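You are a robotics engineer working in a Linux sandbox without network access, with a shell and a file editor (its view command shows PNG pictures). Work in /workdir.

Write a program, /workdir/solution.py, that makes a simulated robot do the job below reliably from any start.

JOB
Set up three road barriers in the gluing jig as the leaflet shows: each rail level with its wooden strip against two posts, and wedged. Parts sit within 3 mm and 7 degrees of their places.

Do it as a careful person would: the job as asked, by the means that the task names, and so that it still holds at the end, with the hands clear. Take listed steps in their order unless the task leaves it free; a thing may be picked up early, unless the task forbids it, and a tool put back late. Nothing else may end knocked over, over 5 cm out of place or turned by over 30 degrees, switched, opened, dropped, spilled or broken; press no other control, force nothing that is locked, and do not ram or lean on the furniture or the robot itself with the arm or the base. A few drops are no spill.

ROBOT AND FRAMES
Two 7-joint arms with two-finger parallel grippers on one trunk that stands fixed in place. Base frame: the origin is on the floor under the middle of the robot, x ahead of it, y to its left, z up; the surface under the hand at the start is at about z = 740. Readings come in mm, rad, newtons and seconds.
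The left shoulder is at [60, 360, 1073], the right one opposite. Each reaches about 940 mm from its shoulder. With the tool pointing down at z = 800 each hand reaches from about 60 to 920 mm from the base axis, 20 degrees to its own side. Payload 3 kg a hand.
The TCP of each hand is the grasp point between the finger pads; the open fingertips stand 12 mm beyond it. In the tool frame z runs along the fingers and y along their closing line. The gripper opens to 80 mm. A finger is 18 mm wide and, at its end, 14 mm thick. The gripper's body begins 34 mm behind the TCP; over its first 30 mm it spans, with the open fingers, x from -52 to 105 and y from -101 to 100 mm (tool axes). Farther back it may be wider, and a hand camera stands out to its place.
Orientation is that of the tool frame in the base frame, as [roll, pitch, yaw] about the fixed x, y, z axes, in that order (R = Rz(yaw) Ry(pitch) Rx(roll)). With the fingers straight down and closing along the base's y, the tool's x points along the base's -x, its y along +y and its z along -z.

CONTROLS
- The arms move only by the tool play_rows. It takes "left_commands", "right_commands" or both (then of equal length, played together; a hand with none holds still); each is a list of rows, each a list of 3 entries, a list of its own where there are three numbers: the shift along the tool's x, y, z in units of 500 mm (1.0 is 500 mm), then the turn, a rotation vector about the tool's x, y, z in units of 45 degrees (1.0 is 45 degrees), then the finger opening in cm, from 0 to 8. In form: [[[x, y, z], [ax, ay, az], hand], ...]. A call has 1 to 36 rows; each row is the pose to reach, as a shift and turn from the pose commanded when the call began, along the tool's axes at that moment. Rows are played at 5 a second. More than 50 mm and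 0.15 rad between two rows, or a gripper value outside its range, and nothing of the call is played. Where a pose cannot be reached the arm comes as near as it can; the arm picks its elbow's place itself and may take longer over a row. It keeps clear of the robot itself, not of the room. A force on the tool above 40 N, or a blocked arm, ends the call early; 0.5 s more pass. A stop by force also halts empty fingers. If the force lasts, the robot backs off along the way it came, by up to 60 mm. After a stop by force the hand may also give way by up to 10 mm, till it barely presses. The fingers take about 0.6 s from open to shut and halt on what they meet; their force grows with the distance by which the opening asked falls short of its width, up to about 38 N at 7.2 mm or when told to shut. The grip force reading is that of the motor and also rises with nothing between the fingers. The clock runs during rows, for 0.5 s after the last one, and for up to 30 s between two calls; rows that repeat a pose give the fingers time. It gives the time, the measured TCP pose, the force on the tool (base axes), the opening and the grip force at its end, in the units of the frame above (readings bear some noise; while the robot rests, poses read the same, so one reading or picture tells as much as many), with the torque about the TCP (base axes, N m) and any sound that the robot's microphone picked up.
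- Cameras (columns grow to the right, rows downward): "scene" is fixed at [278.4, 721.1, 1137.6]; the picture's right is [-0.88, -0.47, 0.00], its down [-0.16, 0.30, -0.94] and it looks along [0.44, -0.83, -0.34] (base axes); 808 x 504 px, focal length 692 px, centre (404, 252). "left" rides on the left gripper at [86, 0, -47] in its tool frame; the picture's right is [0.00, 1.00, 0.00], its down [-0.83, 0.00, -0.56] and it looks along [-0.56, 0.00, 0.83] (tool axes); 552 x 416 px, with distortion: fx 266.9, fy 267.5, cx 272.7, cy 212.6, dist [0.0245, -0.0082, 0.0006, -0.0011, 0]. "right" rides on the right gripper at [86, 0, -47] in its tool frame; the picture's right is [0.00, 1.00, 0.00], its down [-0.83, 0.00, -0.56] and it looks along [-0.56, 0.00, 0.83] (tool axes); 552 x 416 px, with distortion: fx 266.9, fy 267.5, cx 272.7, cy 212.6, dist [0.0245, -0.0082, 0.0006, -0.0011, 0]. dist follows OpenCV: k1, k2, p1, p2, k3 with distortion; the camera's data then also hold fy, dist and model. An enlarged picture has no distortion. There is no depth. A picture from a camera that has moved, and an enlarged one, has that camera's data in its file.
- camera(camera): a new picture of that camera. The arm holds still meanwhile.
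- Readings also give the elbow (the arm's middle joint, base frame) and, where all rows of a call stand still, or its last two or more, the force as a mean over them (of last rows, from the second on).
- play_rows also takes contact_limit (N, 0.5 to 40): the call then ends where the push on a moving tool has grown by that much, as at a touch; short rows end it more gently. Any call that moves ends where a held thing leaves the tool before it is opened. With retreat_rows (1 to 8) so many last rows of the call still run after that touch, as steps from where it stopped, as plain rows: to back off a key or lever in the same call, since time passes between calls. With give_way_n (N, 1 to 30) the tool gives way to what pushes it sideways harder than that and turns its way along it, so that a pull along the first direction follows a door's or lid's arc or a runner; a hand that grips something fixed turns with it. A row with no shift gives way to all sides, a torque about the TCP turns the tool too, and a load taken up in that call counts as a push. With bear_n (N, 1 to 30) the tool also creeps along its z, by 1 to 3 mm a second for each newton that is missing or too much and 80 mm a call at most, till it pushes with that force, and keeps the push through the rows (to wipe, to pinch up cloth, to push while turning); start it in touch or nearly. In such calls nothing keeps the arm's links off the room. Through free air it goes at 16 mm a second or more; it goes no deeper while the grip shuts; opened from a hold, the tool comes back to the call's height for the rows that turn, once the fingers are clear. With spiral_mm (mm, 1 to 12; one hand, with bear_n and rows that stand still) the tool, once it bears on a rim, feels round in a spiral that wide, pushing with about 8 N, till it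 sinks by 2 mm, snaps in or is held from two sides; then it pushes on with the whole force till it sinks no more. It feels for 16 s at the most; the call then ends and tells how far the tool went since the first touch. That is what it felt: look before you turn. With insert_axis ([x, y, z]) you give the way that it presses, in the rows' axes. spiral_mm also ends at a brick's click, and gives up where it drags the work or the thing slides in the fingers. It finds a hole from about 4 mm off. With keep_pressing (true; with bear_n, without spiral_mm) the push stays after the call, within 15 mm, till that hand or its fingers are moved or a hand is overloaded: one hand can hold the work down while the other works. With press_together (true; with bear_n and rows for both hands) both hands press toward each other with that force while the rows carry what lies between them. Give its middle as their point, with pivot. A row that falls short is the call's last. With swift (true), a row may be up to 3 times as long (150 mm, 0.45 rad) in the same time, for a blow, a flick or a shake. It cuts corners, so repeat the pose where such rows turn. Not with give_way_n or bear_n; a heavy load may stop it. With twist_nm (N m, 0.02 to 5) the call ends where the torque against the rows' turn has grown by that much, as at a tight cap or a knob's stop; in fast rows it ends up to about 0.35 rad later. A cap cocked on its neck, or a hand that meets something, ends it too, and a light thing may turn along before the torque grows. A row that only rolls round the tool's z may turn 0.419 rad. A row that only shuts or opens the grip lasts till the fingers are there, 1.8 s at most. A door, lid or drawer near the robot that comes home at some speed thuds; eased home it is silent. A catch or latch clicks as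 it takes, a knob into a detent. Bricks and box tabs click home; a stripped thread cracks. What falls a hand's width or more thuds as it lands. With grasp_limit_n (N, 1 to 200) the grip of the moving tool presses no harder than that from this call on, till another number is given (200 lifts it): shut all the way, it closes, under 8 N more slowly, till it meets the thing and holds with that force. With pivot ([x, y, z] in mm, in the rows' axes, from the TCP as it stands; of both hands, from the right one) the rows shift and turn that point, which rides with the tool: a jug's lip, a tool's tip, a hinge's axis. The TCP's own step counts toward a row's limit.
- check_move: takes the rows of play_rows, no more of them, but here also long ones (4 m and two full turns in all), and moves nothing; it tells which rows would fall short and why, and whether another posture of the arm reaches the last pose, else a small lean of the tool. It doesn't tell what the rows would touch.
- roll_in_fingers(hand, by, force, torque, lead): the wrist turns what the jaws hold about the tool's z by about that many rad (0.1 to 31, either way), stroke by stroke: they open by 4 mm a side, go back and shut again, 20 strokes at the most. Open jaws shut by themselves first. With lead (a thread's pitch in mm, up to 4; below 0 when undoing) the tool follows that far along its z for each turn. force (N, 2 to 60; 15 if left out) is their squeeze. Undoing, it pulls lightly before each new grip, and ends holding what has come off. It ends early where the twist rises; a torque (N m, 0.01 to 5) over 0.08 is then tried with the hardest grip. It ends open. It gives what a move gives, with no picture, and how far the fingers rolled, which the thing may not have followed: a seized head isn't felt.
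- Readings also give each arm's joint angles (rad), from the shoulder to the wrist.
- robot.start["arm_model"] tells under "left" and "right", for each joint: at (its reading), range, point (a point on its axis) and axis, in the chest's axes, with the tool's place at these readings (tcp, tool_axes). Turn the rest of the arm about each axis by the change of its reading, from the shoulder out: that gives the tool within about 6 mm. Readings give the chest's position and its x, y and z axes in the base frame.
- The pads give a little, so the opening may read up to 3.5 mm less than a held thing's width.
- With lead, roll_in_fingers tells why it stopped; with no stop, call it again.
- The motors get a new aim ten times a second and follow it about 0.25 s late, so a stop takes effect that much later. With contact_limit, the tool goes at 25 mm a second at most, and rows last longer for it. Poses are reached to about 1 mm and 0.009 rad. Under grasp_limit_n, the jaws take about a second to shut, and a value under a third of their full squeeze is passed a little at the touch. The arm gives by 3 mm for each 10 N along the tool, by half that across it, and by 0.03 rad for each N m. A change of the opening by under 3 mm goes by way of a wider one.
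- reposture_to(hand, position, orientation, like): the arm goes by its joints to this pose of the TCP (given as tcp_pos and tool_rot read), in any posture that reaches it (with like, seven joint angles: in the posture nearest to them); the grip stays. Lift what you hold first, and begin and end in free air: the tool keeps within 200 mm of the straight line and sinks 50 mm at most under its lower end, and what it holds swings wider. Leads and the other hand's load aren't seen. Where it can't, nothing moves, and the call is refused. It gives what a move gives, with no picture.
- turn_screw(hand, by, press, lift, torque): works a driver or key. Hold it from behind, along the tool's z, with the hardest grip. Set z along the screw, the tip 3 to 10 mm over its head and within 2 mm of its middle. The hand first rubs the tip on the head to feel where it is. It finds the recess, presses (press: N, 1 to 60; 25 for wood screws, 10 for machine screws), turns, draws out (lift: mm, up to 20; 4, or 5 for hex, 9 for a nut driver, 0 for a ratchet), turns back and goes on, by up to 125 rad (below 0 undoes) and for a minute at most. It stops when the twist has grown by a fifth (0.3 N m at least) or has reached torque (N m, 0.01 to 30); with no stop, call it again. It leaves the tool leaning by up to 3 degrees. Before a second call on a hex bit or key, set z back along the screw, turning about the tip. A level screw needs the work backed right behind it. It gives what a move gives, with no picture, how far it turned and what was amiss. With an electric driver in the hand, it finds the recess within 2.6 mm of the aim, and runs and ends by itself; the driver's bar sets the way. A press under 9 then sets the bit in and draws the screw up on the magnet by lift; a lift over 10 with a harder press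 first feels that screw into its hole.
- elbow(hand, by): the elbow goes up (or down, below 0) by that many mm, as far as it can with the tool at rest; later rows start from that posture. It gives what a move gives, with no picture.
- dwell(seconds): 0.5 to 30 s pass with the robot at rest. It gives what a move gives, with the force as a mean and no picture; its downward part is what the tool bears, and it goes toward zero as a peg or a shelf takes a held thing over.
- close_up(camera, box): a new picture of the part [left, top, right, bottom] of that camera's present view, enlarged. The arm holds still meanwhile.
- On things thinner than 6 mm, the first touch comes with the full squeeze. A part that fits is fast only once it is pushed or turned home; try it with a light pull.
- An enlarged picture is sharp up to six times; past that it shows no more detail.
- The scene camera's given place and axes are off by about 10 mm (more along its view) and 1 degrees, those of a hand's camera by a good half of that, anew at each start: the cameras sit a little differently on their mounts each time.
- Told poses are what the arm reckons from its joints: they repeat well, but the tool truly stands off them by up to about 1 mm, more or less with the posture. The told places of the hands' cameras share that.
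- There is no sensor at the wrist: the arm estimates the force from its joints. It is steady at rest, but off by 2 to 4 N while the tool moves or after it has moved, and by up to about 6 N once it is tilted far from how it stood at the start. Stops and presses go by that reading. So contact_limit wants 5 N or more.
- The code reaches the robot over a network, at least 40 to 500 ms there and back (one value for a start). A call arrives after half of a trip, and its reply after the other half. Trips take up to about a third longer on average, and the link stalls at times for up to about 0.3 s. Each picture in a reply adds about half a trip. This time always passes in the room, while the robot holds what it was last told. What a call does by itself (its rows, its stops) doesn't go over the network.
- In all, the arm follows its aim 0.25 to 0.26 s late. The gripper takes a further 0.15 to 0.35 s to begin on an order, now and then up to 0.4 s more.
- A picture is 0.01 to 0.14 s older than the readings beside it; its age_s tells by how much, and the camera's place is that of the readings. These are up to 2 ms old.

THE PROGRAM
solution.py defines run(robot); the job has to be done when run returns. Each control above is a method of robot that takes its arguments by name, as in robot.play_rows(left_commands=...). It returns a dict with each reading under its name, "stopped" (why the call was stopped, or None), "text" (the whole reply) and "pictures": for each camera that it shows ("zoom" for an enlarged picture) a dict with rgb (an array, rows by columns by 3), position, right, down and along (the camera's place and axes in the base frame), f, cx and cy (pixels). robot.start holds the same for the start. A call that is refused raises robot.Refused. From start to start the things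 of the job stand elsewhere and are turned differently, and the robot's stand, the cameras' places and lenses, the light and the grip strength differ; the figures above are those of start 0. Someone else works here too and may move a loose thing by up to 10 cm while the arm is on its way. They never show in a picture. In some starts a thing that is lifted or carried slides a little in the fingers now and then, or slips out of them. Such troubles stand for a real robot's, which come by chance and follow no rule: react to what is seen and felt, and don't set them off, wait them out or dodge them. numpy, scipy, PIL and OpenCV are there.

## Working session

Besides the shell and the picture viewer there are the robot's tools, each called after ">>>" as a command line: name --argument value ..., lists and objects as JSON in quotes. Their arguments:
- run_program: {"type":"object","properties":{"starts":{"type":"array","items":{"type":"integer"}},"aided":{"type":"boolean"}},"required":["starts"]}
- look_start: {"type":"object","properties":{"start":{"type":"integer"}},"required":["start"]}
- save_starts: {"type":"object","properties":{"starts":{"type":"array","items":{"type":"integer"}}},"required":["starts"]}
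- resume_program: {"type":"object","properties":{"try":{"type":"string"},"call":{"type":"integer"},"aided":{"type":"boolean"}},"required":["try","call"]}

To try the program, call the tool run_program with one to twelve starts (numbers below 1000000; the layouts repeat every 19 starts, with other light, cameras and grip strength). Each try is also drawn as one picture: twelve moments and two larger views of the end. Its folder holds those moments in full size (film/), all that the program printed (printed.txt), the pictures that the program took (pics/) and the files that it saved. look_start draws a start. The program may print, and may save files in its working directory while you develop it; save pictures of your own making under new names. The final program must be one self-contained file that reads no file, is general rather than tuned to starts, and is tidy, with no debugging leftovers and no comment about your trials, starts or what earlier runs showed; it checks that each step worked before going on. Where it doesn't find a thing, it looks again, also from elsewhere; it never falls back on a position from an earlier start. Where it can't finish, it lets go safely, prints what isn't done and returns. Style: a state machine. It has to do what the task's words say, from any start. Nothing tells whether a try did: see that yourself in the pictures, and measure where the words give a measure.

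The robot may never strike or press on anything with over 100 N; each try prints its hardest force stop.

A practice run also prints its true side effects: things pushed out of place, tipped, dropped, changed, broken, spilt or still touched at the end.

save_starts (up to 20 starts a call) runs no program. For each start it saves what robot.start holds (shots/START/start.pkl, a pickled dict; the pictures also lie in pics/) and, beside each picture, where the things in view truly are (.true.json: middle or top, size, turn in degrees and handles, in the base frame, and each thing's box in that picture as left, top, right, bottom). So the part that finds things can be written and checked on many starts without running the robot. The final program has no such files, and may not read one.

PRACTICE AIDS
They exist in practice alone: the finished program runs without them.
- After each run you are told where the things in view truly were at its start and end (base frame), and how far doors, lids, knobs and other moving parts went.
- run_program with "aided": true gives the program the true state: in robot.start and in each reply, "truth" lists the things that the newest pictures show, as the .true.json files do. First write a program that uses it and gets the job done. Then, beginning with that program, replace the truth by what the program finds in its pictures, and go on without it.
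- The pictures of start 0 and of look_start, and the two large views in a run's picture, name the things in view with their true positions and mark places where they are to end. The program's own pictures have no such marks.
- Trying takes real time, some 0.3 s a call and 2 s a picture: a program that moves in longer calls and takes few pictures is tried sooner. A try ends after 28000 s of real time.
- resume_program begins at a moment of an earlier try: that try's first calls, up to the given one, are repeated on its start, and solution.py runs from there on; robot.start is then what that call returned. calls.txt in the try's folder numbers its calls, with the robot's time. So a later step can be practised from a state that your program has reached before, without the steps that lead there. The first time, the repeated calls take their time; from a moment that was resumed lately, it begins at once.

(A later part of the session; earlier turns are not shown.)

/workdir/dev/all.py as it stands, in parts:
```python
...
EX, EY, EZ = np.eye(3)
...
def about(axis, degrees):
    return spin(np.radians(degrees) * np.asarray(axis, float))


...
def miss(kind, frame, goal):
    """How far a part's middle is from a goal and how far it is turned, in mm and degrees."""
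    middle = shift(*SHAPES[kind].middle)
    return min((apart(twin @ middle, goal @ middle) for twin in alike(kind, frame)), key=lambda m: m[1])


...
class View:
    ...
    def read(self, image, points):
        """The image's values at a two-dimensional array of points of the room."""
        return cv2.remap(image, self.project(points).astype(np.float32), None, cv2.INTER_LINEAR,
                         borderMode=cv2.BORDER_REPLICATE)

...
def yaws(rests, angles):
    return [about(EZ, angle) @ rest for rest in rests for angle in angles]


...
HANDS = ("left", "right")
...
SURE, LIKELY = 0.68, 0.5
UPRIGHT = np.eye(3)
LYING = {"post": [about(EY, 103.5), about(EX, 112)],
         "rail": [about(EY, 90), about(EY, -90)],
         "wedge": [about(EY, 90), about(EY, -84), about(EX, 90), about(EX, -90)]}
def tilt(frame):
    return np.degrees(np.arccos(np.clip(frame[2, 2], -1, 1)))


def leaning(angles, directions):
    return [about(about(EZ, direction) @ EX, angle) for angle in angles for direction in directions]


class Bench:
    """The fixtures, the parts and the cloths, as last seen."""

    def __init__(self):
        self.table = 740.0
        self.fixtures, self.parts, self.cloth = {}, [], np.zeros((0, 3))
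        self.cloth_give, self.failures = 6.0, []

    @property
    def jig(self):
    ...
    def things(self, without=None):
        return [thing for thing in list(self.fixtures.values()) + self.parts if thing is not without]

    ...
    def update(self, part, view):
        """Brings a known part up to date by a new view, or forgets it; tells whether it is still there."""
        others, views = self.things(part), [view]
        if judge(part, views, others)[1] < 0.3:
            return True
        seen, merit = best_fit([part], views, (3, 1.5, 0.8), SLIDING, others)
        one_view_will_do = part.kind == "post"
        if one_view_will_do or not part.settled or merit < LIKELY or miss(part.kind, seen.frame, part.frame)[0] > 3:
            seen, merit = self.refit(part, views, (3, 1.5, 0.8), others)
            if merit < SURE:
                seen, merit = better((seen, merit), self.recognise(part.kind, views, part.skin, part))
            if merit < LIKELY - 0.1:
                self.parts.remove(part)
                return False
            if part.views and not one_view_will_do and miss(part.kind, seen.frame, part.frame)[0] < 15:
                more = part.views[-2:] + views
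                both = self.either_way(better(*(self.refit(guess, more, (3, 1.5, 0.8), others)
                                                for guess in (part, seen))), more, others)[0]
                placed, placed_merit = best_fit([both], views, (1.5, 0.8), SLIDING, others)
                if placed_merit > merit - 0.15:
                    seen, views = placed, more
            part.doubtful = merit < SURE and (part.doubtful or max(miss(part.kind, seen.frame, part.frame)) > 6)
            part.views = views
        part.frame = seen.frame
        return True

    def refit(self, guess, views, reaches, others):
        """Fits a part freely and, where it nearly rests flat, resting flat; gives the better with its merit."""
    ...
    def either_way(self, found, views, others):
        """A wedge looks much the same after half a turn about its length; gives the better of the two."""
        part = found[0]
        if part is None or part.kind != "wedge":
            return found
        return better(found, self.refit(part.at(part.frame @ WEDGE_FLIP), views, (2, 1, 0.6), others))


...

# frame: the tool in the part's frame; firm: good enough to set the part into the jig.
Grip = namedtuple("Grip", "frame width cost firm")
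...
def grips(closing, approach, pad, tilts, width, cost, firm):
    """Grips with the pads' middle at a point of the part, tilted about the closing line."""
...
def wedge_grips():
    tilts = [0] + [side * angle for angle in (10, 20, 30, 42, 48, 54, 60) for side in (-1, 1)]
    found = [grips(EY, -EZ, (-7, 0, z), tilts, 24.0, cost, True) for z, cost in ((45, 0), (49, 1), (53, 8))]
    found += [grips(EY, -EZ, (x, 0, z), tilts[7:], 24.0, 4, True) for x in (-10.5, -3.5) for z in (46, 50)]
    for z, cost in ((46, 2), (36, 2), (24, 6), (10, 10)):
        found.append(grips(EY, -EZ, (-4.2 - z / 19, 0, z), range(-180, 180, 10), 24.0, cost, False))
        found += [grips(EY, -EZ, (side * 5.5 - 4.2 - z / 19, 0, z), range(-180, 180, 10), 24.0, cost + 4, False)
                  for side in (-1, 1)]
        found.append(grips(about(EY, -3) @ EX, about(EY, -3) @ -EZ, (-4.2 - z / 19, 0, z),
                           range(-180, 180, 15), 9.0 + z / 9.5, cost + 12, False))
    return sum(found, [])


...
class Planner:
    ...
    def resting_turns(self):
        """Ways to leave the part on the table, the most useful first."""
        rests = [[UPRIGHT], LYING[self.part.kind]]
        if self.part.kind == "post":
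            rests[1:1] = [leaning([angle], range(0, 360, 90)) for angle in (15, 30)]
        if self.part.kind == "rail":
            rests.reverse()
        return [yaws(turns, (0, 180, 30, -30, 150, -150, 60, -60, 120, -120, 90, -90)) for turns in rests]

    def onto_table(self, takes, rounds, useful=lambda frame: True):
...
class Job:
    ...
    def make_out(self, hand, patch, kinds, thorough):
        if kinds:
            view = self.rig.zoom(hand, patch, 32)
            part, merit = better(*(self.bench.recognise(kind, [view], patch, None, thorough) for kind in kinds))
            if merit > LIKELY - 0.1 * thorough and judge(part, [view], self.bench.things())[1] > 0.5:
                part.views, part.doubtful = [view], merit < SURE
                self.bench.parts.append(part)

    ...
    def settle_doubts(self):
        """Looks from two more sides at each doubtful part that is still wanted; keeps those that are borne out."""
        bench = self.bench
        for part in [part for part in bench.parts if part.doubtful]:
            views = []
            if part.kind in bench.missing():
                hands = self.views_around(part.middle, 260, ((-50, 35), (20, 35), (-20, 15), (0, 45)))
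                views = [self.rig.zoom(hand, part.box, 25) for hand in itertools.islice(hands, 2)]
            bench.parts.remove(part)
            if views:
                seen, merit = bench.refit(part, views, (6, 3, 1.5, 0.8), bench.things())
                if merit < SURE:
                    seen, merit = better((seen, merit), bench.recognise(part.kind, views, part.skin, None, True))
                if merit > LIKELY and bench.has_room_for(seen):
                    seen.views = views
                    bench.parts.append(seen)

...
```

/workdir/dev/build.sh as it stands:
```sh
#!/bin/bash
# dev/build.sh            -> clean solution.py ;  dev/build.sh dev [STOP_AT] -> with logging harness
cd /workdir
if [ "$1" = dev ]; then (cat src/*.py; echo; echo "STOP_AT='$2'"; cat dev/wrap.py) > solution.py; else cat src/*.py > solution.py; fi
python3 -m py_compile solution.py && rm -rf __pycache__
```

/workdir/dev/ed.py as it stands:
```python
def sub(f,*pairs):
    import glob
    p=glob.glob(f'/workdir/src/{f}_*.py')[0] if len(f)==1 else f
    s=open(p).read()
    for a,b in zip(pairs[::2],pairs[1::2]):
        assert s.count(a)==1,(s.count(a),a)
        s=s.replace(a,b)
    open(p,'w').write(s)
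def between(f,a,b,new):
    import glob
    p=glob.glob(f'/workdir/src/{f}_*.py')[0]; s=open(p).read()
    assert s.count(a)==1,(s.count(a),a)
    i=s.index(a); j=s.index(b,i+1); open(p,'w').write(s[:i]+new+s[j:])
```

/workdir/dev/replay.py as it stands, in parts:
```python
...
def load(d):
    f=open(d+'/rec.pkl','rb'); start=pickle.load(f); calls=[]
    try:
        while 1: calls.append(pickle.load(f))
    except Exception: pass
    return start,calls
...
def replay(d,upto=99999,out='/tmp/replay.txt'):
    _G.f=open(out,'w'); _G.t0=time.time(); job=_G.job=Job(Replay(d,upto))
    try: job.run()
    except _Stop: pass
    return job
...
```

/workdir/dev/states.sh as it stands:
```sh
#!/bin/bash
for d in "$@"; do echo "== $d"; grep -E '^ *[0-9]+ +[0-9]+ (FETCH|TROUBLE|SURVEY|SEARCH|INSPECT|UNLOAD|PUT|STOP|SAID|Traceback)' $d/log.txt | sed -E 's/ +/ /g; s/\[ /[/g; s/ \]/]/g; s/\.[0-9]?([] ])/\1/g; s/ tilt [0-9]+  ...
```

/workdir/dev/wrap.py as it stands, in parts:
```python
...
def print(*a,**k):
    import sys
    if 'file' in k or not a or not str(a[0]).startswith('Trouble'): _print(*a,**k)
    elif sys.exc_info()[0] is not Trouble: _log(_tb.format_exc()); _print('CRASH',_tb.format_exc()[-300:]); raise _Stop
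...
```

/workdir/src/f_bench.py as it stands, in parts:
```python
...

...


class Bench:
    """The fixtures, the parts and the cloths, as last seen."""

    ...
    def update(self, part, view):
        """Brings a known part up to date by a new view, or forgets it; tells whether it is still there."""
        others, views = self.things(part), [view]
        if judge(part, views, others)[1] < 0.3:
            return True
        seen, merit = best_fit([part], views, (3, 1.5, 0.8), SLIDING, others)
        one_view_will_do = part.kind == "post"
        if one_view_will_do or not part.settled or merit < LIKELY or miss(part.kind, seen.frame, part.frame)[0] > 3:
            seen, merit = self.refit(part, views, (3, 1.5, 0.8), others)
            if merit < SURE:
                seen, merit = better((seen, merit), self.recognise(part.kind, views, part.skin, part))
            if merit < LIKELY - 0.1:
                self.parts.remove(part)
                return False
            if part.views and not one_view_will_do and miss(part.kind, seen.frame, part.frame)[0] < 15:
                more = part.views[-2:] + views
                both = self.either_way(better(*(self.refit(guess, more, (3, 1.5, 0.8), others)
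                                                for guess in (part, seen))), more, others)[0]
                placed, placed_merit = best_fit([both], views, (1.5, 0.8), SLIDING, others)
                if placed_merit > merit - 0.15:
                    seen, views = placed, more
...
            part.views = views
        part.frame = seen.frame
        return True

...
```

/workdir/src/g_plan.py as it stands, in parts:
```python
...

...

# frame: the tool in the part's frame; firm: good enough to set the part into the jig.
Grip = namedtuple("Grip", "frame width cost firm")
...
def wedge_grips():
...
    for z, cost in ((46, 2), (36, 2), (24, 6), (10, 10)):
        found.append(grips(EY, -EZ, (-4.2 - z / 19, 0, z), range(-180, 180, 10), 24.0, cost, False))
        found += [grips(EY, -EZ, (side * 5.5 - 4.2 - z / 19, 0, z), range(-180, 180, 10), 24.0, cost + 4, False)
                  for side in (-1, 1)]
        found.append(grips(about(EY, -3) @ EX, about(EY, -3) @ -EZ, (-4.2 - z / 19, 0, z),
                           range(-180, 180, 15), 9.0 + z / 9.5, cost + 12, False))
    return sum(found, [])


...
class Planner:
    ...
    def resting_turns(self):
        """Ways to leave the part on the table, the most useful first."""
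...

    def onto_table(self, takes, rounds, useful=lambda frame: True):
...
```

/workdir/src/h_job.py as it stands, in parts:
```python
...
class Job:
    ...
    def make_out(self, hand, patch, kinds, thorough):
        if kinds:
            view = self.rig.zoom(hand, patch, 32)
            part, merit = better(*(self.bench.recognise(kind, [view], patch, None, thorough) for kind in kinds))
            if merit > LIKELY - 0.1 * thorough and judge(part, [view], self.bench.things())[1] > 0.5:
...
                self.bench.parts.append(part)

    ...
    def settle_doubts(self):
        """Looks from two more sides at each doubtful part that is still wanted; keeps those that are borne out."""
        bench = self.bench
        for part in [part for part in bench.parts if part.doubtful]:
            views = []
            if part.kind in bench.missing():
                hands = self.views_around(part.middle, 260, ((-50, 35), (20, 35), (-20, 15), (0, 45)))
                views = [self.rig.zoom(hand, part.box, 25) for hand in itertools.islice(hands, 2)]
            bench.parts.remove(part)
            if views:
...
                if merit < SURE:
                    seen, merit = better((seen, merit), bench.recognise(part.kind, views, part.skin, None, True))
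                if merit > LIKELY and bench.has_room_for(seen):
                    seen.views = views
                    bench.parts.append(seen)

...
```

```bash
cd /workdir; export OMP_NUM_THREADS=1; cat > /tmp/e4.py <<'EOF'
exec(open('/workdir/dev/ed.py').read())
sub('g','''    tilts = [0] + [side * angle for angle in (10, 20, 30, 42, 48, 54, 60) for side in (-1, 1)]
    found = [grips(EY, -EZ, (-7, 0, z), tilts, 24.0, cost, True) for z, cost in ((45, 0), (49, 1), (53, 8))]
    found += [grips(EY, -EZ, (x, 0, z), tilts[7:], 24.0, 4, True) for x in (-10.5, -3.5) for z in (46, 50)]
''','''    found = [grips(EY, -EZ, (-7, 0, z), range(-30, 31, 10), 24.0, cost, True) for z, cost in ((45, 0), (49, 1), (53, 8))]
''','''        rests = [[UPRIGHT], LYING[self.part.kind]]
        if self.part.kind == "post":
            rests[1:1] = [leaning([angle], range(0, 360, 90)) for angle in (15, 30)]
        if self.part.kind == "rail":
            rests.reverse()
        return [yaws(turns, (0, 180, 30, -30, 150, -150, 60, -60, 120, -120, 90, -90)) for turns in rests]
''','''        angles = (0, 180, 30, -30, 150, -150, 60, -60, 120, -120, 90, -90)
        return [yaws(turns, angles) for turns in WAYS_TO_REST[self.part.kind]]
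''','''# frame: the tool in the part's frame''','''# A leaning post rights itself; a wedge stands surest when let go toward its slanted face.
WAYS_TO_REST = {"post": [[UPRIGHT], leaning([15], range(0, 360, 90)), leaning([30], range(0, 360, 90)), LYING["post"]],
                "rail": [LYING["rail"], [UPRIGHT]],
                "wedge": [[about(EY, -1.3)], LYING["wedge"]]}

# frame: the tool in the part's frame''')
sub('f','''class Bench:
''','''def unclear(part, merit):
    """Whether one view leaves a doubt; it shows which way round a wedge is only if that stands upright."""
    return merit < SURE or part.kind == "wedge" and tilt(part.frame) > 3


class Bench:
''','''            part.doubtful = merit < SURE and (part.doubtful or max(miss(part.kind, seen.frame, part.frame)) > 6)
''','''            changed = part.doubtful or max(miss(part.kind, seen.frame, part.frame)) > 6
            part.doubtful = changed and unclear(seen, merit)
''')
sub('h','part.views, part.doubtful = [view], merit < SURE','part.views, part.doubtful = [view], unclear(part, merit)',
'''                seen, merit = bench.refit(part, views, (6, 3, 1.5, 0.8), bench.things())
''','''                others = bench.things()
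                seen, merit = bench.either_way(bench.refit(part, views, (6, 3, 1.5, 0.8), others), views, others)
''')
EOF
python3 /tmp/e4.py; dev/build.sh dev; rm -rf dev/src_v3; cp -r src dev/src_v3
```

```text
(no output)
```

>>> run_program --starts '[1,5,6,7]' --aided true

```text
start 1: the program ran to its end; ended at 811 s after 439 calls; force stops 0; side effects: none; picture: runs/016_start1/film.png
truly, at the start (base frame, mm): gluing jig middle [740.0, -70.0, 763.0], turned -90.0 degrees; large barrier post middle [568.0, 366.0, 759.0], turned 122.0 degrees; large barrier post middle [599.0, 215.0, 759.0], turned -17.0 degrees; large barrier rail middle [556.0, -260.0, 743.0], turned 78.0 degrees; red wedge middle [644.0, 115.0, 774.0], turned 44.0 degrees; large barrier post middle [697.0, 381.0, 759.0], turned 157.0 degrees; large barrier post middle [740.0, 203.0, 767.0], turned -88.0 degrees; large barrier rail middle [697.0, -352.0, 764.0], turned -80.0 degrees; red wedge middle [710.0, 140.0, 774.0], turned -145.0 degrees; large barrier post middle [776.0, 382.0, 759.0], turned -31.0 degrees; large barrier post middle [797.0, 196.0, 767.0], turned -173.0 degrees; large barrier rail middle [741.0, -344.0, 764.0], turned -80.0 degrees; red wedge middle [828.0, 134.0, 774.0], turned -98.0 degrees; rail board middle [737.0, -345.0, 754.0], turned -80.0 degrees; finished sample barrier middle [813.0, -332.0, 767.0], turned -80.0 degrees; post board middle [740.0, 205.0, 755.0], turned -90.0 degrees
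truly, at the end (base frame, mm): gluing jig middle [740.0, -70.0, 763.0], turned -90.0 degrees; large barrier post middle [816.0, 0.0, 776.0], turned -90.0 degrees; large barrier post middle [816.0, -140.0, 776.0], turned 90.0 degrees; large barrier rail middle [673.0, -69.0, 784.0], turned 90.0 degrees; red wedge middle [791.0, -70.0, 783.0], turned -90.0 degrees; large barrier post middle [688.0, 0.0, 776.0], turned 90.0 degrees; large barrier post middle [752.0, -140.0, 776.0], turned -90.0 degrees; large barrier rail middle [801.0, -70.0, 784.0], turned -90.0 degrees; red wedge middle [662.0, -70.0, 783.0], turned -90.0 degrees; large barrier post middle [688.0, -140.0, 776.0], turned -90.0 degrees; large barrier post middle [752.0, 0.0, 776.0], turned 90.0 degrees; large barrier rail middle [737.0, -69.0, 784.0], turned -90.0 degrees; red wedge middle [726.0, -70.0, 783.0], turned -90.0 degrees; rail board middle [738.0, -346.0, 754.0], turned -80.0 degrees
All three barriers are set up and wedged.
real s 875 troubles 0

start 5: the program ran to its end; ended at 772 s after 367 calls; force stops 0; side effects: pressed on wallx- with the arm or base; picture: runs/016_start5/film.png
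truly, at the start (base frame, mm): gluing jig middle [690.0, 30.0, 763.0], turned -90.0 degrees; large barrier post middle [530.0, 355.0, 759.0], turned 175.0 degrees; large barrier post middle [608.0, 290.0, 767.0], turned -30.0 degrees; large barrier rail middle [555.0, -203.0, 749.0], turned -54.0 degrees; red wedge middle [538.0, 186.0, 766.0], turned -81.0 degrees; large barrier post middle [697.0, 349.0, 767.0], turned -73.0 degrees; large barrier post middle [690.0, 286.0, 767.0], turned -85.0 degrees; large barrier rail middle [653.0, -250.0, 764.0], turned -91.0 degrees; red wedge middle [663.0, 199.0, 774.0], turned 102.0 degrees; large barrier post middle [756.0, 364.0, 767.0], turned -84.0 degrees; large barrier post middle [789.0, 270.0, 767.0], turned 157.0 degrees; large barrier rail middle [698.0, -251.0, 764.0], turned -91.0 degrees; red wedge middle [735.0, 182.0, 774.0], turned 83.0 degrees; post board middle [690.0, 288.0, 755.0], turned -87.0 degrees; rail board middle [693.0, -251.0, 754.0], turned -91.0 degrees; green rag middle [677.0, 576.0, 761.0], its own corners [[681.0, 637.0, 742.0], [595.0, 601.0, 742.0], [751.0, 597.0, 764.0], [779.0, 589.0, 741.0]], 24% lying open
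truly, at the end (base frame, mm): gluing jig middle [690.0, 30.0, 763.0], turned -90.0 degrees; large barrier post middle [766.0, -40.0, 776.0], turned 90.0 degrees; large barrier post middle [702.0, -40.0, 776.0], turned -90.0 degrees; large barrier rail middle [623.0, 30.0, 784.0], turned -90.0 degrees; red wedge middle [538.0, 186.0, 766.0], turned -81.0 degrees; large barrier post middle [702.0, 100.0, 776.0], turned -90.0 degrees; large barrier post middle [638.0, -40.0, 776.0], turned -90.0 degrees; large barrier rail middle [751.0, 31.0, 784.0], turned -90.0 degrees; red wedge middle [663.0, 199.0, 774.0], turned 102.0 degrees; large barrier post middle [638.0, 100.0, 776.0], turned -90.0 degrees; large barrier post middle [766.0, 100.0, 776.0], turned 90.0 degrees; large barrier rail middle [687.0, 31.0, 784.0], turned -90.0 degrees; red wedge middle [735.0, 182.0, 774.0], turned 83.0 degrees; rail board middle [693.0, -251.0, 754.0], turned -91.0 degrees; green rag middle [677.0, 576.0, 761.0], its own corners [[681.0, 637.0, 742.0], [595.0, 601.0, 742.0], [751.0, 597.0, 764.0], [779.0, 589.0, 741.0]], 24% lying open
Not done: 3 of 3 wedges are not in place.
real s 846 troubles 10

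start 6: the program ran to its end; ended at 850 s after 456 calls; force stops 0; side effects: none; picture: runs/016_start6/film.png
truly, at the start (base frame, mm): gluing jig middle [690.0, -70.0, 763.0], turned -90.0 degrees; large barrier post middle [465.0, 202.0, 759.0], turned 78.0 degrees; large barrier post middle [535.0, 133.0, 759.0], turned -67.0 degrees; large barrier rail middle [501.0, -343.0, 743.0], turned 37.0 degrees; red wedge middle [612.0, 73.0, 766.0], turned 6.0 degrees; large barrier post middle [697.0, 341.0, 763.0], turned 130.0 degrees; large barrier post middle [690.0, 203.0, 767.0], turned -88.0 degrees; large barrier rail middle [646.0, -355.0, 764.0], turned -100.0 degrees; red wedge middle [674.0, 82.0, 766.0], turned -2.0 degrees; large barrier post middle [769.0, 330.0, 764.0], turned 68.0 degrees; large barrier post middle [788.0, 208.0, 767.0], turned 79.0 degrees; large barrier rail middle [690.0, -363.0, 764.0], turned -100.0 degrees; red wedge middle [714.0, 110.0, 774.0], turned 36.0 degrees; rail board middle [685.0, -362.0, 754.0], turned -100.0 degrees; finished sample barrier middle [762.0, -376.0, 767.0], turned -100.0 degrees; post board middle [690.0, 205.0, 755.0], turned -90.0 degrees
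truly, at the end (base frame, mm): gluing jig middle [690.0, -70.0, 763.0], turned -90.0 degrees; large barrier post middle [766.0, -140.0, 776.0], turned 90.0 degrees; large barrier post middle [702.0, -140.0, 776.0], turned -90.0 degrees; large barrier rail middle [623.0, -69.0, 784.0], turned 90.0 degrees; red wedge middle [676.0, -70.0, 783.0], turned -90.0 degrees; large barrier post middle [638.0, 0.0, 776.0], turned 90.0 degrees; large barrier post middle [702.0, 0.0, 776.0], turned -90.0 degrees; large barrier rail middle [687.0, -70.0, 784.0], turned -90.0 degrees; red wedge middle [740.0, -70.0, 783.0], turned -90.0 degrees; large barrier post middle [766.0, 1.0, 776.0], turned -90.0 degrees; large barrier post middle [638.0, -140.0, 776.0], turned 90.0 degrees; large barrier rail middle [751.0, -70.0, 784.0], turned -90.0 degrees; red wedge middle [612.0, -70.0, 783.0], turned -90.0 degrees; rail board middle [684.0, -362.0, 754.0], turned -100.0 degrees; green rag middle [677.0, 476.0, 761.0], its own corners [[681.0, 537.0, 742.0], [595.0, 501.0, 742.0], [751.0, 497.0, 764.0], [779.0, 489.0, 741.0]], 24% lying open; finished sample barrier middle [761.0, -376.0, 767.0], turned -100.0 degrees
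All three barriers are set up and wedged.
real s 889 troubles 0

start 7: the program ran to its end; ended at 1111 s after 592 calls; force stops 0; side effects: none; picture: runs/016_start7/film.png
truly, at the start (base frame, mm): gluing jig middle [640.0, -70.0, 763.0], turned -90.0 degrees; large barrier post middle [517.0, 271.0, 763.0], turned -93.0 degrees; large barrier post middle [460.0, 98.0, 759.0], turned -75.0 degrees; large barrier rail middle [462.0, -299.0, 743.0], turned 89.0 degrees; red wedge middle [590.0, 142.0, 774.0], turned -84.0 degrees; large barrier post middle [639.0, 313.0, 767.0], turned -129.0 degrees; large barrier post middle [640.0, 203.0, 767.0], turned -88.0 degrees; large barrier rail middle [600.0, -339.0, 764.0], turned -88.0 degrees; red wedge middle [670.0, 152.0, 774.0], turned 96.0 degrees; large barrier post middle [780.0, 220.0, 759.0], turned -3.0 degrees; large barrier post middle [710.0, 203.0, 767.0], turned -94.0 degrees; large barrier rail middle [645.0, -337.0, 764.0], turned -88.0 degrees; red wedge middle [743.0, 149.0, 774.0], turned -19.0 degrees; rail board middle [640.0, -337.0, 754.0], turned -88.0 degrees; post board middle [640.0, 205.0, 755.0], turned -90.0 degrees; finished sample barrier middle [718.0, -335.0, 767.0], turned -88.0 degrees
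truly, at the end (base frame, mm): gluing jig middle [640.0, -70.0, 763.0], turned -90.0 degrees; large barrier post middle [588.0, -140.0, 776.0], turned -90.0 degrees; large barrier post middle [716.0, -140.0, 776.0], turned -90.0 degrees; large barrier rail middle [573.0, -69.0, 784.0], turned 90.0 degrees; red wedge middle [690.0, -70.0, 783.0], turned -90.0 degrees; large barrier post middle [716.0, 0.0, 776.0], turned 90.0 degrees; large barrier post middle [652.0, -140.0, 776.0], turned -90.0 degrees; large barrier rail middle [701.0, -69.0, 784.0], turned -90.0 degrees; red wedge middle [562.0, -70.0, 783.0], turned -90.0 degrees; large barrier post middle [588.0, 0.0, 776.0], turned -90.0 degrees; large barrier post middle [652.0, 0.0, 776.0], turned -90.0 degrees; large barrier rail middle [637.0, -70.0, 784.0], turned -90.0 degrees; red wedge middle [627.0, -70.0, 783.0], turned -90.0 degrees; rail board middle [642.0, -337.0, 754.0], turned -88.0 degrees; green rag middle [627.0, 476.0, 761.0], its own corners [[631.0, 537.0, 742.0], [545.0, 501.0, 742.0], [701.0, 497.0, 764.0], [729.0, 489.0, 741.0]], 24% lying open; finished sample barrier middle [719.0, -335.0, 767.0], turned -88.0 degrees
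All three barriers are set up and wedged.
real s 1220 troubles 0
```

```bash
cd /workdir; dev/states.sh runs/016_start5 runs/016_start7; cat dev/calls.py
```

```text
== runs/016_start5
40 SURVEY
77 left post [531 355 759] d 1 cost 8 open 36 lean 20 place 0
100 left post [789 269 767] d 1 cost 3 open 36 lean 1 place 1
123 left post [607 289 768] d 1 cost 3 open 36 place 2
146 left post [696 348 768] d 1 cost 4 open 36 place 3
171 left post [690 286 768] d 1 cost 4 open 36 place 4
194 left post [756 364 767] d 1 cost 4 open 36 place 5
217 INSPECT
222 right rail [653 -249 764] d 1 cost 4 open 21 place 6
224 SEARCH
229 right rail [652 -249 764] d 0 cost 4 open 21 place 6
252 INSPECT
259 right rail [698 -250 764] d 1 cost 4 open 21 place 7
261 SEARCH
265 right rail [697 -250 764] d 1 cost 4 open 21 place 7
297 INSPECT
303 left rail [555 -203 746] tilt 92 yaw 36 d 3 cost 50 open 35 lean 3 place 8 HANDOVER
356 INSPECT
357 STOP stopped in row 14 (right hand): the arm was blocked (forearm on something outside); the commanded pose is now 
357 TROUBLE the right arm was stopped: stopped in row 14 (right hand): the arm was blocked (forearm on something outside); the commanded pose is now t
358 STOP stopped in row 2 (right hand): the arm was blocked (forearm on something outside); the commanded pose is now t
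358 TROUBLE the right arm was stopped: stopped in row 2 (right hand): the arm was blocked (forearm on something outside); the commanded pose is now th
359 STOP stopped in row 2 (right hand): the arm was blocked (forearm on something outside); the commanded pose is now t
359 TROUBLE the right arm was stopped: stopped in row 2 (right hand): the arm was blocked (forearm on something outside); the commanded pose is now th
360 STOP stopped in row 3 (right hand): the arm was blocked; the commanded pose is now the measured one
360 TROUBLE the right arm was stopped: stopped in row 3 (right hand): the arm was blocked; the commanded pose is now the measured one
361 STOP stopped in row 2 (right hand): the arm was blocked; the commanded pose is now the measured one
361 TROUBLE the right arm was stopped: stopped in row 2 (right hand): the arm was blocked; the commanded pose is now the measured one
362 STOP stopped in row 2 (right hand): the arm was blocked (forearm on something outside); the commanded pose is now t
362 TROUBLE the right arm was stopped: stopped in row 2 (right hand): the arm was blocked (forearm on something outside); the commanded pose is now th
363 STOP stopped in row 2 (right hand): the arm was blocked (forearm on something outside); the commanded pose is now t
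363 TROUBLE the right arm was stopped: stopped in row 2 (right hand): the arm was blocked (forearm on something outside); the commanded pose is now th
364 STOP stopped in row 3 (right hand): the arm was blocked (forearm on something outside); the commanded pose is now t
364 TROUBLE the right arm was stopped: stopped in row 3 (right hand): the arm was blocked (forearm on something outside); the commanded pose is now th
365 STOP stopped in row 2 (right hand): the arm was blocked (forearm on something outside); the commanded pose is now t
365 TROUBLE the right arm was stopped: stopped in row 2 (right hand): the arm was blocked (forearm on something outside); the commanded pose is now th
366 STOP stopped in row 3 (right hand): the arm was blocked (forearm on something outside); the commanded pose is now t
366 TROUBLE the right arm was stopped: stopped in row 3 (right hand): the arm was blocked (forearm on something outside); the commanded pose is now th
366 UNLOAD
367 STOP stopped in row 3 (right hand): the arm was blocked (forearm on something outside); the commanded pose is now t
367 TROUBLE the right arm was stopped: stopped in row 3 (right hand): the arm was blocked (forearm on something outside); the commanded pose is now th
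== runs/016_start7
43 SURVEY
86 right post [460 97 758] d 0 cost 3 open 36 place 0
112 left post [638 313 766] d 0 cost 3 open 36 place 1
137 left post [639 203 766] d 0 cost 3 open 36 place 2
162 left post [709 203 766] d 0 cost 4 open 36 place 3
187 right post [516 270 763] tilt 13 yaw -183 d 1 cost 4 open 36 lean 13 place 4
215 left post [780 219 758] d 0 cost 4 open 36 lean 10 place 5
240 INSPECT
249 right rail [644 -337 767] d 3 cost 4 open 21 lean 1 place 6
251 SEARCH
256 right rail [645 -336 764] d 1 cost 4 open 21 place 6
258 SEARCH
263 right rail [645 -336 764] d 0 cost 4 open 21 place 6
265 SEARCH
270 right rail [645 -336 764] d 1 cost 4 open 21 place 6
272 SEARCH
277 right rail [645 -336 764] d 0 cost 4 open 21 place 6
279 SEARCH
284 right rail [645 -336 764] d 1 cost 4 open 21 place 6
286 SEARCH
291 right rail [645 -336 764] d 0 cost 4 open 21 place 6
293 SEARCH
298 right rail [645 -336 764] d 0 cost 4 open 21 place 6
300 SEARCH
305 right rail [645 -336 764] d 0 cost 4 open 21 place 6
307 SEARCH
312 right rail [645 -337 764] d 0 cost 4 open 21 place 6
314 SEARCH
319 right rail [645 -336 764] d 0 cost 4 open 21 place 6
321 SEARCH
326 right rail [645 -336 764] d 1 cost 4 open 21 place 6
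328 right rail [600 -338 764] d 1 cost 4 open 21 place 6
330 right rail [599 -334 764] d 4 cost 4 open 21 place 6
353 INSPECT
361 right rail [647 -338 767] tilt 14 yaw 2 d 4 cost 6 open 21 lean 15 place 7
364 right rail [644 -335 764] d 1 cost 4 open 21 place 7
366 right rail [646 -338 765] tilt 11 yaw 2 d 2 cost 6 open 21 lean 11 place 7
368 SEARCH
372 right rail [645 -336 764] d 0 cost 4 open 21 place 7
374 right rail [646 -337 760] tilt 13 yaw 1 d 4 cost 15 open 15 lean 13 place 7
376 right rail [646 -338 765] tilt 10 yaw 2 d 2 cost 6 open 21 lean 11 place 7
378 right rail [644 -335 764] d 1 cost 4 open 21 place 7
380 right rail [646 -340 764] tilt 9 yaw 2 d 3 cost 5 open 21 lean 9 place 7
382 SEARCH
386 right rail [645 -336 764] d 0 cost 4 open 21 place 7
388 right rail [646 -337 759] tilt 14 yaw 1 d 4 cost 17 open 21 lean 26 place 7
391 right rail [644 -336 764] d 1 cost 4 open 21 place 7
394 SEARCH
398 right rail [645 -336 764] d 0 cost 4 open 21 place 7
400 SEARCH
404 right rail [645 -336 764] d 0 cost 4 open 21 place 7
406 right rail [646 -338 762] tilt 12 yaw 2 d 2 cost 14 open 21 lean 13 place 7
408 right rail [644 -336 764] d 1 cost 4 open 21 place 7
410 right rail [646 -336 766] tilt 9 yaw 2 d 2 cost 5 open 21 lean 9 place 7
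448 INSPECT
456 right rail [462 -298 743] tilt 90 yaw -1 d 0 cost 41 open 35 place 8 HANDOVER
505 INSPECT
511 left wedge [589 142 774] d 0 cost 4 open 38 place 9
535 left wedge [742 148 774] d 0 cost 6 open 38 place 10
558 left wedge [669 151 774] d 0 cost 10 open 38 lean 20 place 11
582 INSPECT
591 UNLOAD
import pickle,sys,numpy as np
np.set_printoptions(suppress=True,precision=2,linewidth=220)
d,a,b=sys.argv[1],int(sys.argv[2]),int(sys.argv[3]); what=sys.argv[4] if len(sys.argv)>4 else None
f=open(d+'/rec.pkl','rb'); pickle.load(f)
for i in range(1,b+1):
    n,k,o=pickle.load(f)
    if i<a: continue
    if n in('play_rows','elbow','reposture_to'):
        h=k.get('hand') or ('left' if 'left_commands' in k else 'right')
        print(i,n[:4],h[0],len(k.get(h+'_commands',[])),np.round(o[h+'_tcp_pos']).astype(int),np.round(np.degrees(o[h+'_tool_rot'])).astype(int),'F',np.round(o[h+'_force']).astype(int),'q',np.round(o[h+'_joint angles'],1),'elb',np.round(o[h+'_elbow']).astype(int),'S' if o['stopped'] else '')
    elif what: print(i,[(u['centre'],u.get('tilt'),u.get('yaw')) for u in o.get('truth',[]) if what in u['name']])
```

View /workdir/runs/016_start5/film.png

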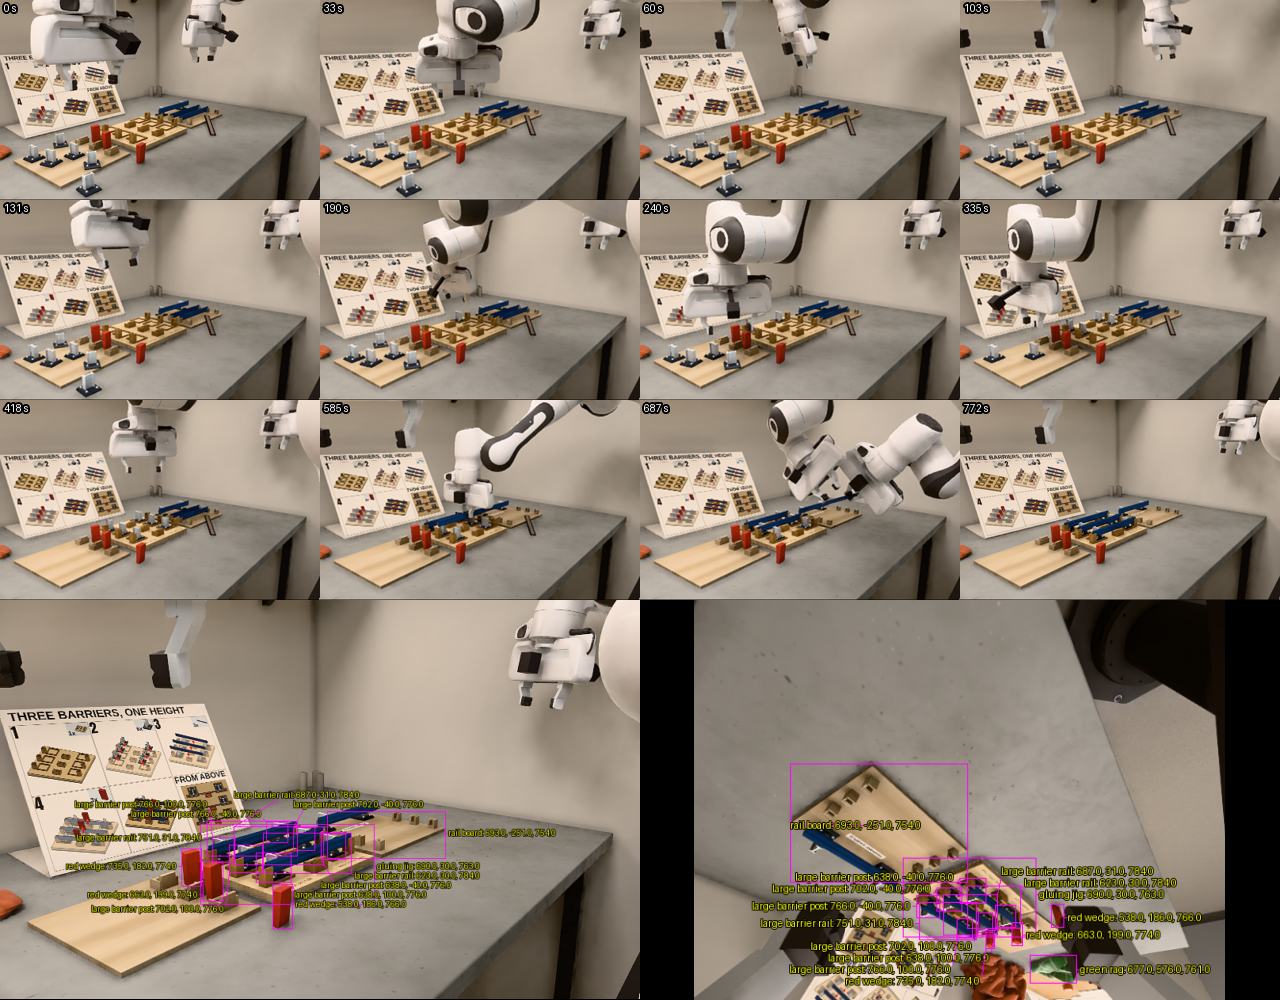

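```bash
cd /workdir; python3 dev/calls.py runs/016_start5 295 367 | grep ' r ' ; cat > /tmp/t6.py <<'EOF'
exec(open('/workdir/dev/replay.py').read())
for d in sorted(glob.glob('runs/01[2-6]_*')):
    s,calls=load(d)
    out=d[5:]
    for h in HANDS:
        E=np.array([o[h+'_elbow'] for n,k,o in calls if h+'_elbow' in o]); Q=np.array([o[h+'_joint angles'] for n,k,o in calls if h+'_elbow' in o])
        out+=f"  {h} min {E.min(0).round()} max {E.max(0).round()} q3 {Q[:,2].min():.1f} {Q[:,2].max():.1f}"
    print(out)
EOF
python3 /tmp/t6.py
```

```text
295 play r 4 [687  -2 853] [-180    0  -89] F [-2  1  0] q [ 0.2  0.8  0.4  1.4 -0.4  0.9 -0.9] elb [ 334 -269 1227] 
298 play r 20 [ 410 -409 1038] [-180   10 -130] F [-1  1  0] q [-0.3 -0.6  0.2  2.8  0.3  0.9 -1.3] elb [ -50 -307 1376] 
302 play r 18 [634  -8 972] [-180   -4 -145] F [-2  0  1] q [ 0.1  0.6  0.6  1.6 -0.4  1.2  0.1] elb [ 289 -296 1297] 
304 play r 18 [ 409 -409 1038] [-180   10 -130] F [-1  0  0] q [-0.4 -0.6  0.2  2.8  0.3  0.9 -1.3] elb [ -49 -302 1375] 
316 play r 20 [ 482  -97 1015] [-135    0  -91] F [1 1 0] q [-0.6 -0.6  1.3  2.7 -0.  -0.  -0.7] elb [ -19 -210 1352] 
317 play r 5 [429 -97 930] [-135    0  -91] F [-1  1  2] q [-0.7 -0.7  1.6  2.9  0.  -0.2 -0.5] elb [ -28 -166 1321] 
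318 play r 4 [437 -46 922] [-135    0  -91] F [-1  0  0] q [-0.8 -0.7  1.7  2.7  0.  -0.1 -0.5] elb [ -27 -148 1306] 
321 play r 4 [437 -46 922] [-135    0  -91] F [-1  0  0] q [-0.8 -0.7  1.7  2.7  0.  -0.1 -0.5] elb [ -26 -148 1306] 
322 play r 5 [462 -32 898] [-135    1  -91] F [-1  1  0] q [-1.  -0.7  1.9  2.6  0.  -0.2 -0.4] elb [   6 -122 1290] 
323 play r 4 [461 -32 898] [-135    1  -91] F [-2  2  1] q [-1.  -0.7  1.9  2.6  0.  -0.2 -0.4] elb [   6 -122 1290] 
324 play r 4 [461 -32 898] [-135    1  -91] F [-3  2  1] q [-1.  -0.7  1.9  2.6  0.  -0.2 -0.4] elb [   6 -122 1290] 
329 play r 8 [623 -11 905] [-180    0  -90] F [-1  1  2] q [-2.1 -0.6  2.6  1.7  0.4  0.9 -1.3] elb [ 217 -174 1291] 
332 play r 10 [622   0 807] [-179    0  -90] F [-1  1  0] q [-2.  -0.9  2.5  1.7  0.7  0.8 -1.4] elb [ 224 -125 1230] 
335 play r 4 [624   0 795] [-179    0  -90] F [-2  0  1] q [-2.  -0.9  2.5  1.7  0.7  0.8 -1.4] elb [ 227 -122 1222] S
336 play r 10 [624   1 795] [-179    0  -90] F [-3  3  4] q [-2.  -0.9  2.5  1.7  0.7  0.8 -1.4] elb [ 228 -122 1222] 
337 play r 2 [624   0 795] [-179    0  -90] F [0 3 0] q [-2.  -0.9  2.5  1.7  0.7  0.8 -1.4] elb [ 227 -122 1222] S
338 play r 10 [625   0 794] [-179    0  -90] F [0 4 0] q [-2.  -0.9  2.5  1.7  0.7  0.8 -1.4] elb [ 227 -122 1221] 
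339 play r 2 [623   0 789] [-179    0  -90] F [-3  4  0] q [-2.  -0.9  2.5  1.7  0.7  0.8 -1.4] elb [ 228 -121 1219] S
342 play r 4 [623  -1 827] [-179    0  -90] F [-2  0  0] q [-2.  -0.8  2.5  1.7  0.7  0.8 -1.4] elb [ 217 -127 1239] 
345 play r 3 [623   0 807] [-179    1  -90] F [0 0 0] q [-2.  -0.9  2.5  1.7  0.7  0.8 -1.4] elb [ 221 -122 1229] 
348 play r 4 [623   0 786] [-179    1  -90] F [-2  0  4] q [-2.  -0.9  2.5  1.7  0.7  0.8 -1.4] elb [ 228 -119 1217] 
351 play r 4 [623   0 786] [-179    1  -90] F [-1  0  1] q [-2.  -0.9  2.5  1.7  0.7  0.8 -1.4] elb [ 228 -119 1216] 
352 play r 4 [622   0 815] [-179    1  -90] F [0 1 1] q [-2.  -0.8  2.5  1.7  0.7  0.8 -1.4] elb [ 219 -124 1233] 
353 play r 3 [622   0 850] [-179    1  -90] F [-3  2  0] q [-2.  -0.8  2.4  1.7  0.6  0.8 -1.4] elb [ 212 -133 1253] 
354 play r 4 [622   0 850] [-179    1  -90] F [-2  1  0] q [-2.  -0.8  2.4  1.7  0.6  0.8 -1.4] elb [ 212 -133 1253] 
357 play r 19 [ 480 -268  972] [-178    7 -116] F [-1  0  0] q [-2.   0.4  2.2  2.6 -0.4  0.7 -0.6] elb [  87 -469 1380] S
358 play r 8 [ 474 -277  977] [-178    7 -117] F [-1  0  1] q [-2.1  0.4  2.2  2.7 -0.4  0.7 -0.6] elb [  73 -468 1381] S
359 play r 7 [ 468 -289  982] [-178    7 -118] F [-1  0  0] q [-2.2  0.5  2.3  2.7 -0.4  0.7 -0.6] elb [  59 -468 1381] S
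360 play r 7 [ 459 -301  987] [-178    6 -119] F [-2  0 -1] q [-2.3  0.5  2.4  2.7 -0.4  0.7 -0.6] elb [  42 -468 1381] S
361 play r 6 [ 452 -314  991] [-178    7 -120] F [-1 -1  0] q [-2.4  0.5  2.4  2.7 -0.4  0.7 -0.7] elb [  26 -467 1380] S
362 play r 6 [ 447 -325  995] [-178    7 -121] F [0 0 0] q [-2.4  0.5  2.5  2.7 -0.4  0.8 -0.7] elb [  14 -467 1378] S
363 play r 5 [ 442 -335  997] [-178    7 -122] F [ 0 -1  0] q [-2.5  0.6  2.5  2.8 -0.3  0.8 -0.7] elb [   3 -465 1377] S
364 play r 5 [ 433 -351  997] [-178    7 -123] F [-1  0 -1] q [-2.6  0.6  2.5  2.8 -0.4  0.8 -0.7] elb [ -11 -466 1374] S
365 play r 4 [ 427 -362 1003] [-178    7 -124] F [-2  0  0] q [-2.6  0.6  2.5  2.8 -0.3  0.8 -0.7] elb [ -25 -464 1371] S
366 play r 4 [ 420 -376 1010] [-179    7 -126] F [-1  1  0] q [-2.7  0.6  2.6  2.8 -0.3  0.8 -0.8] elb [ -39 -463 1367] S
367 play r 3 [ 416 -389 1020] [-179    8 -127] F [-1  1  0] q [-2.7  0.7  2.5  2.8 -0.3  0.9 -0.8] elb [ -53 -465 1361] S
012_start8  left min [ -26.  114. 1133.] max [ 357.  587. 1399.] q3 -1.3 0.4  right min [ -27. -525. 1151.] max [ 340. -101. 1394.] q3 -2.4 0.4
013_start0  left min [ -28.  201. 1200.] max [ 330.  386. 1388.] q3 -0.1 0.4  right min [ -27. -408. 1134.] max [ 374. -156. 1398.] q3 -0.3 0.2
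013_start1  left min [ -27.  214. 1205.] max [ 321.  390. 1388.] q3 -0.1 0.4  right min [ -26. -538. 1224.] max [ 320.  -90. 1392.] q3 -0.9 0.3
013_start2  left min [ -29.   98. 1099.] max [ 381.  543. 1393.] q3 -0.7 2.5  right min [ -28. -416. 1125.] max [ 367. -122. 1393.] q3 -0.2 0.4
013_start3  left min [ -26.  163. 1132.] max [ 362.  483. 1389.] q3 -0.7 0.3  right min [ -26. -613. 1055.] max [ 386. -136. 1399.] q3 -2.5 2.3Traceback (most recent call last):
  File "/tmp/t6.py", line 3, in <module>
    s,calls=load(d)
            ~~~~^^^
  File "<string>", line 6, in load
FileNotFoundError: [Errno 2] No such file or directory: 'runs/014_start3/rec.pkl'
```

```bash
cd /workdir; rm -f /tmp/m.png; ls shots; python3 - <<'EOF'
import cv2,numpy as np,pickle,glob
ims=[]
for k in range(9):
    s=pickle.load(open(f'shots/{k}/start.pkl','rb')); p=s['pictures']['scene']; im=np.array(p['rgb'])[...,::-1].copy()
    print(k,np.round(p['position']),np.round(p['along'],2))
    cv2.putText(im,str(k),(10,30),0,1,(0,0,255),2); ims.append(cv2.resize(im,(606,378)))
cv2.imwrite('/tmp/m.png',np.vstack([np.hstack(ims[i:i+3]) for i in (0,3,6)]))
EOF
```

```text
0
1
2
3
4
5
6
7
8
0 [ 278.  721. 1138.] [ 0.44 -0.83 -0.34]
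1 [ 346. 1179. 1230.] [ 0.25 -0.92 -0.3 ]
2 [ 471.  838. 1091.] [ 0.22 -0.93 -0.29]
3 [ -14.  611. 1199.] [ 0.69 -0.62 -0.37]
4 [ 121. 1117. 1279.] [ 0.35 -0.87 -0.34]
5 [  86.  665. 1051.] [ 0.63 -0.74 -0.23]
6 [ 134.  685. 1231.] [ 0.5  -0.76 -0.42]
7 [ 259. 1062. 1315.] [ 0.24 -0.89 -0.38]
8 [ 291. 1122. 1400.] [ 0.21 -0.87 -0.45]
```

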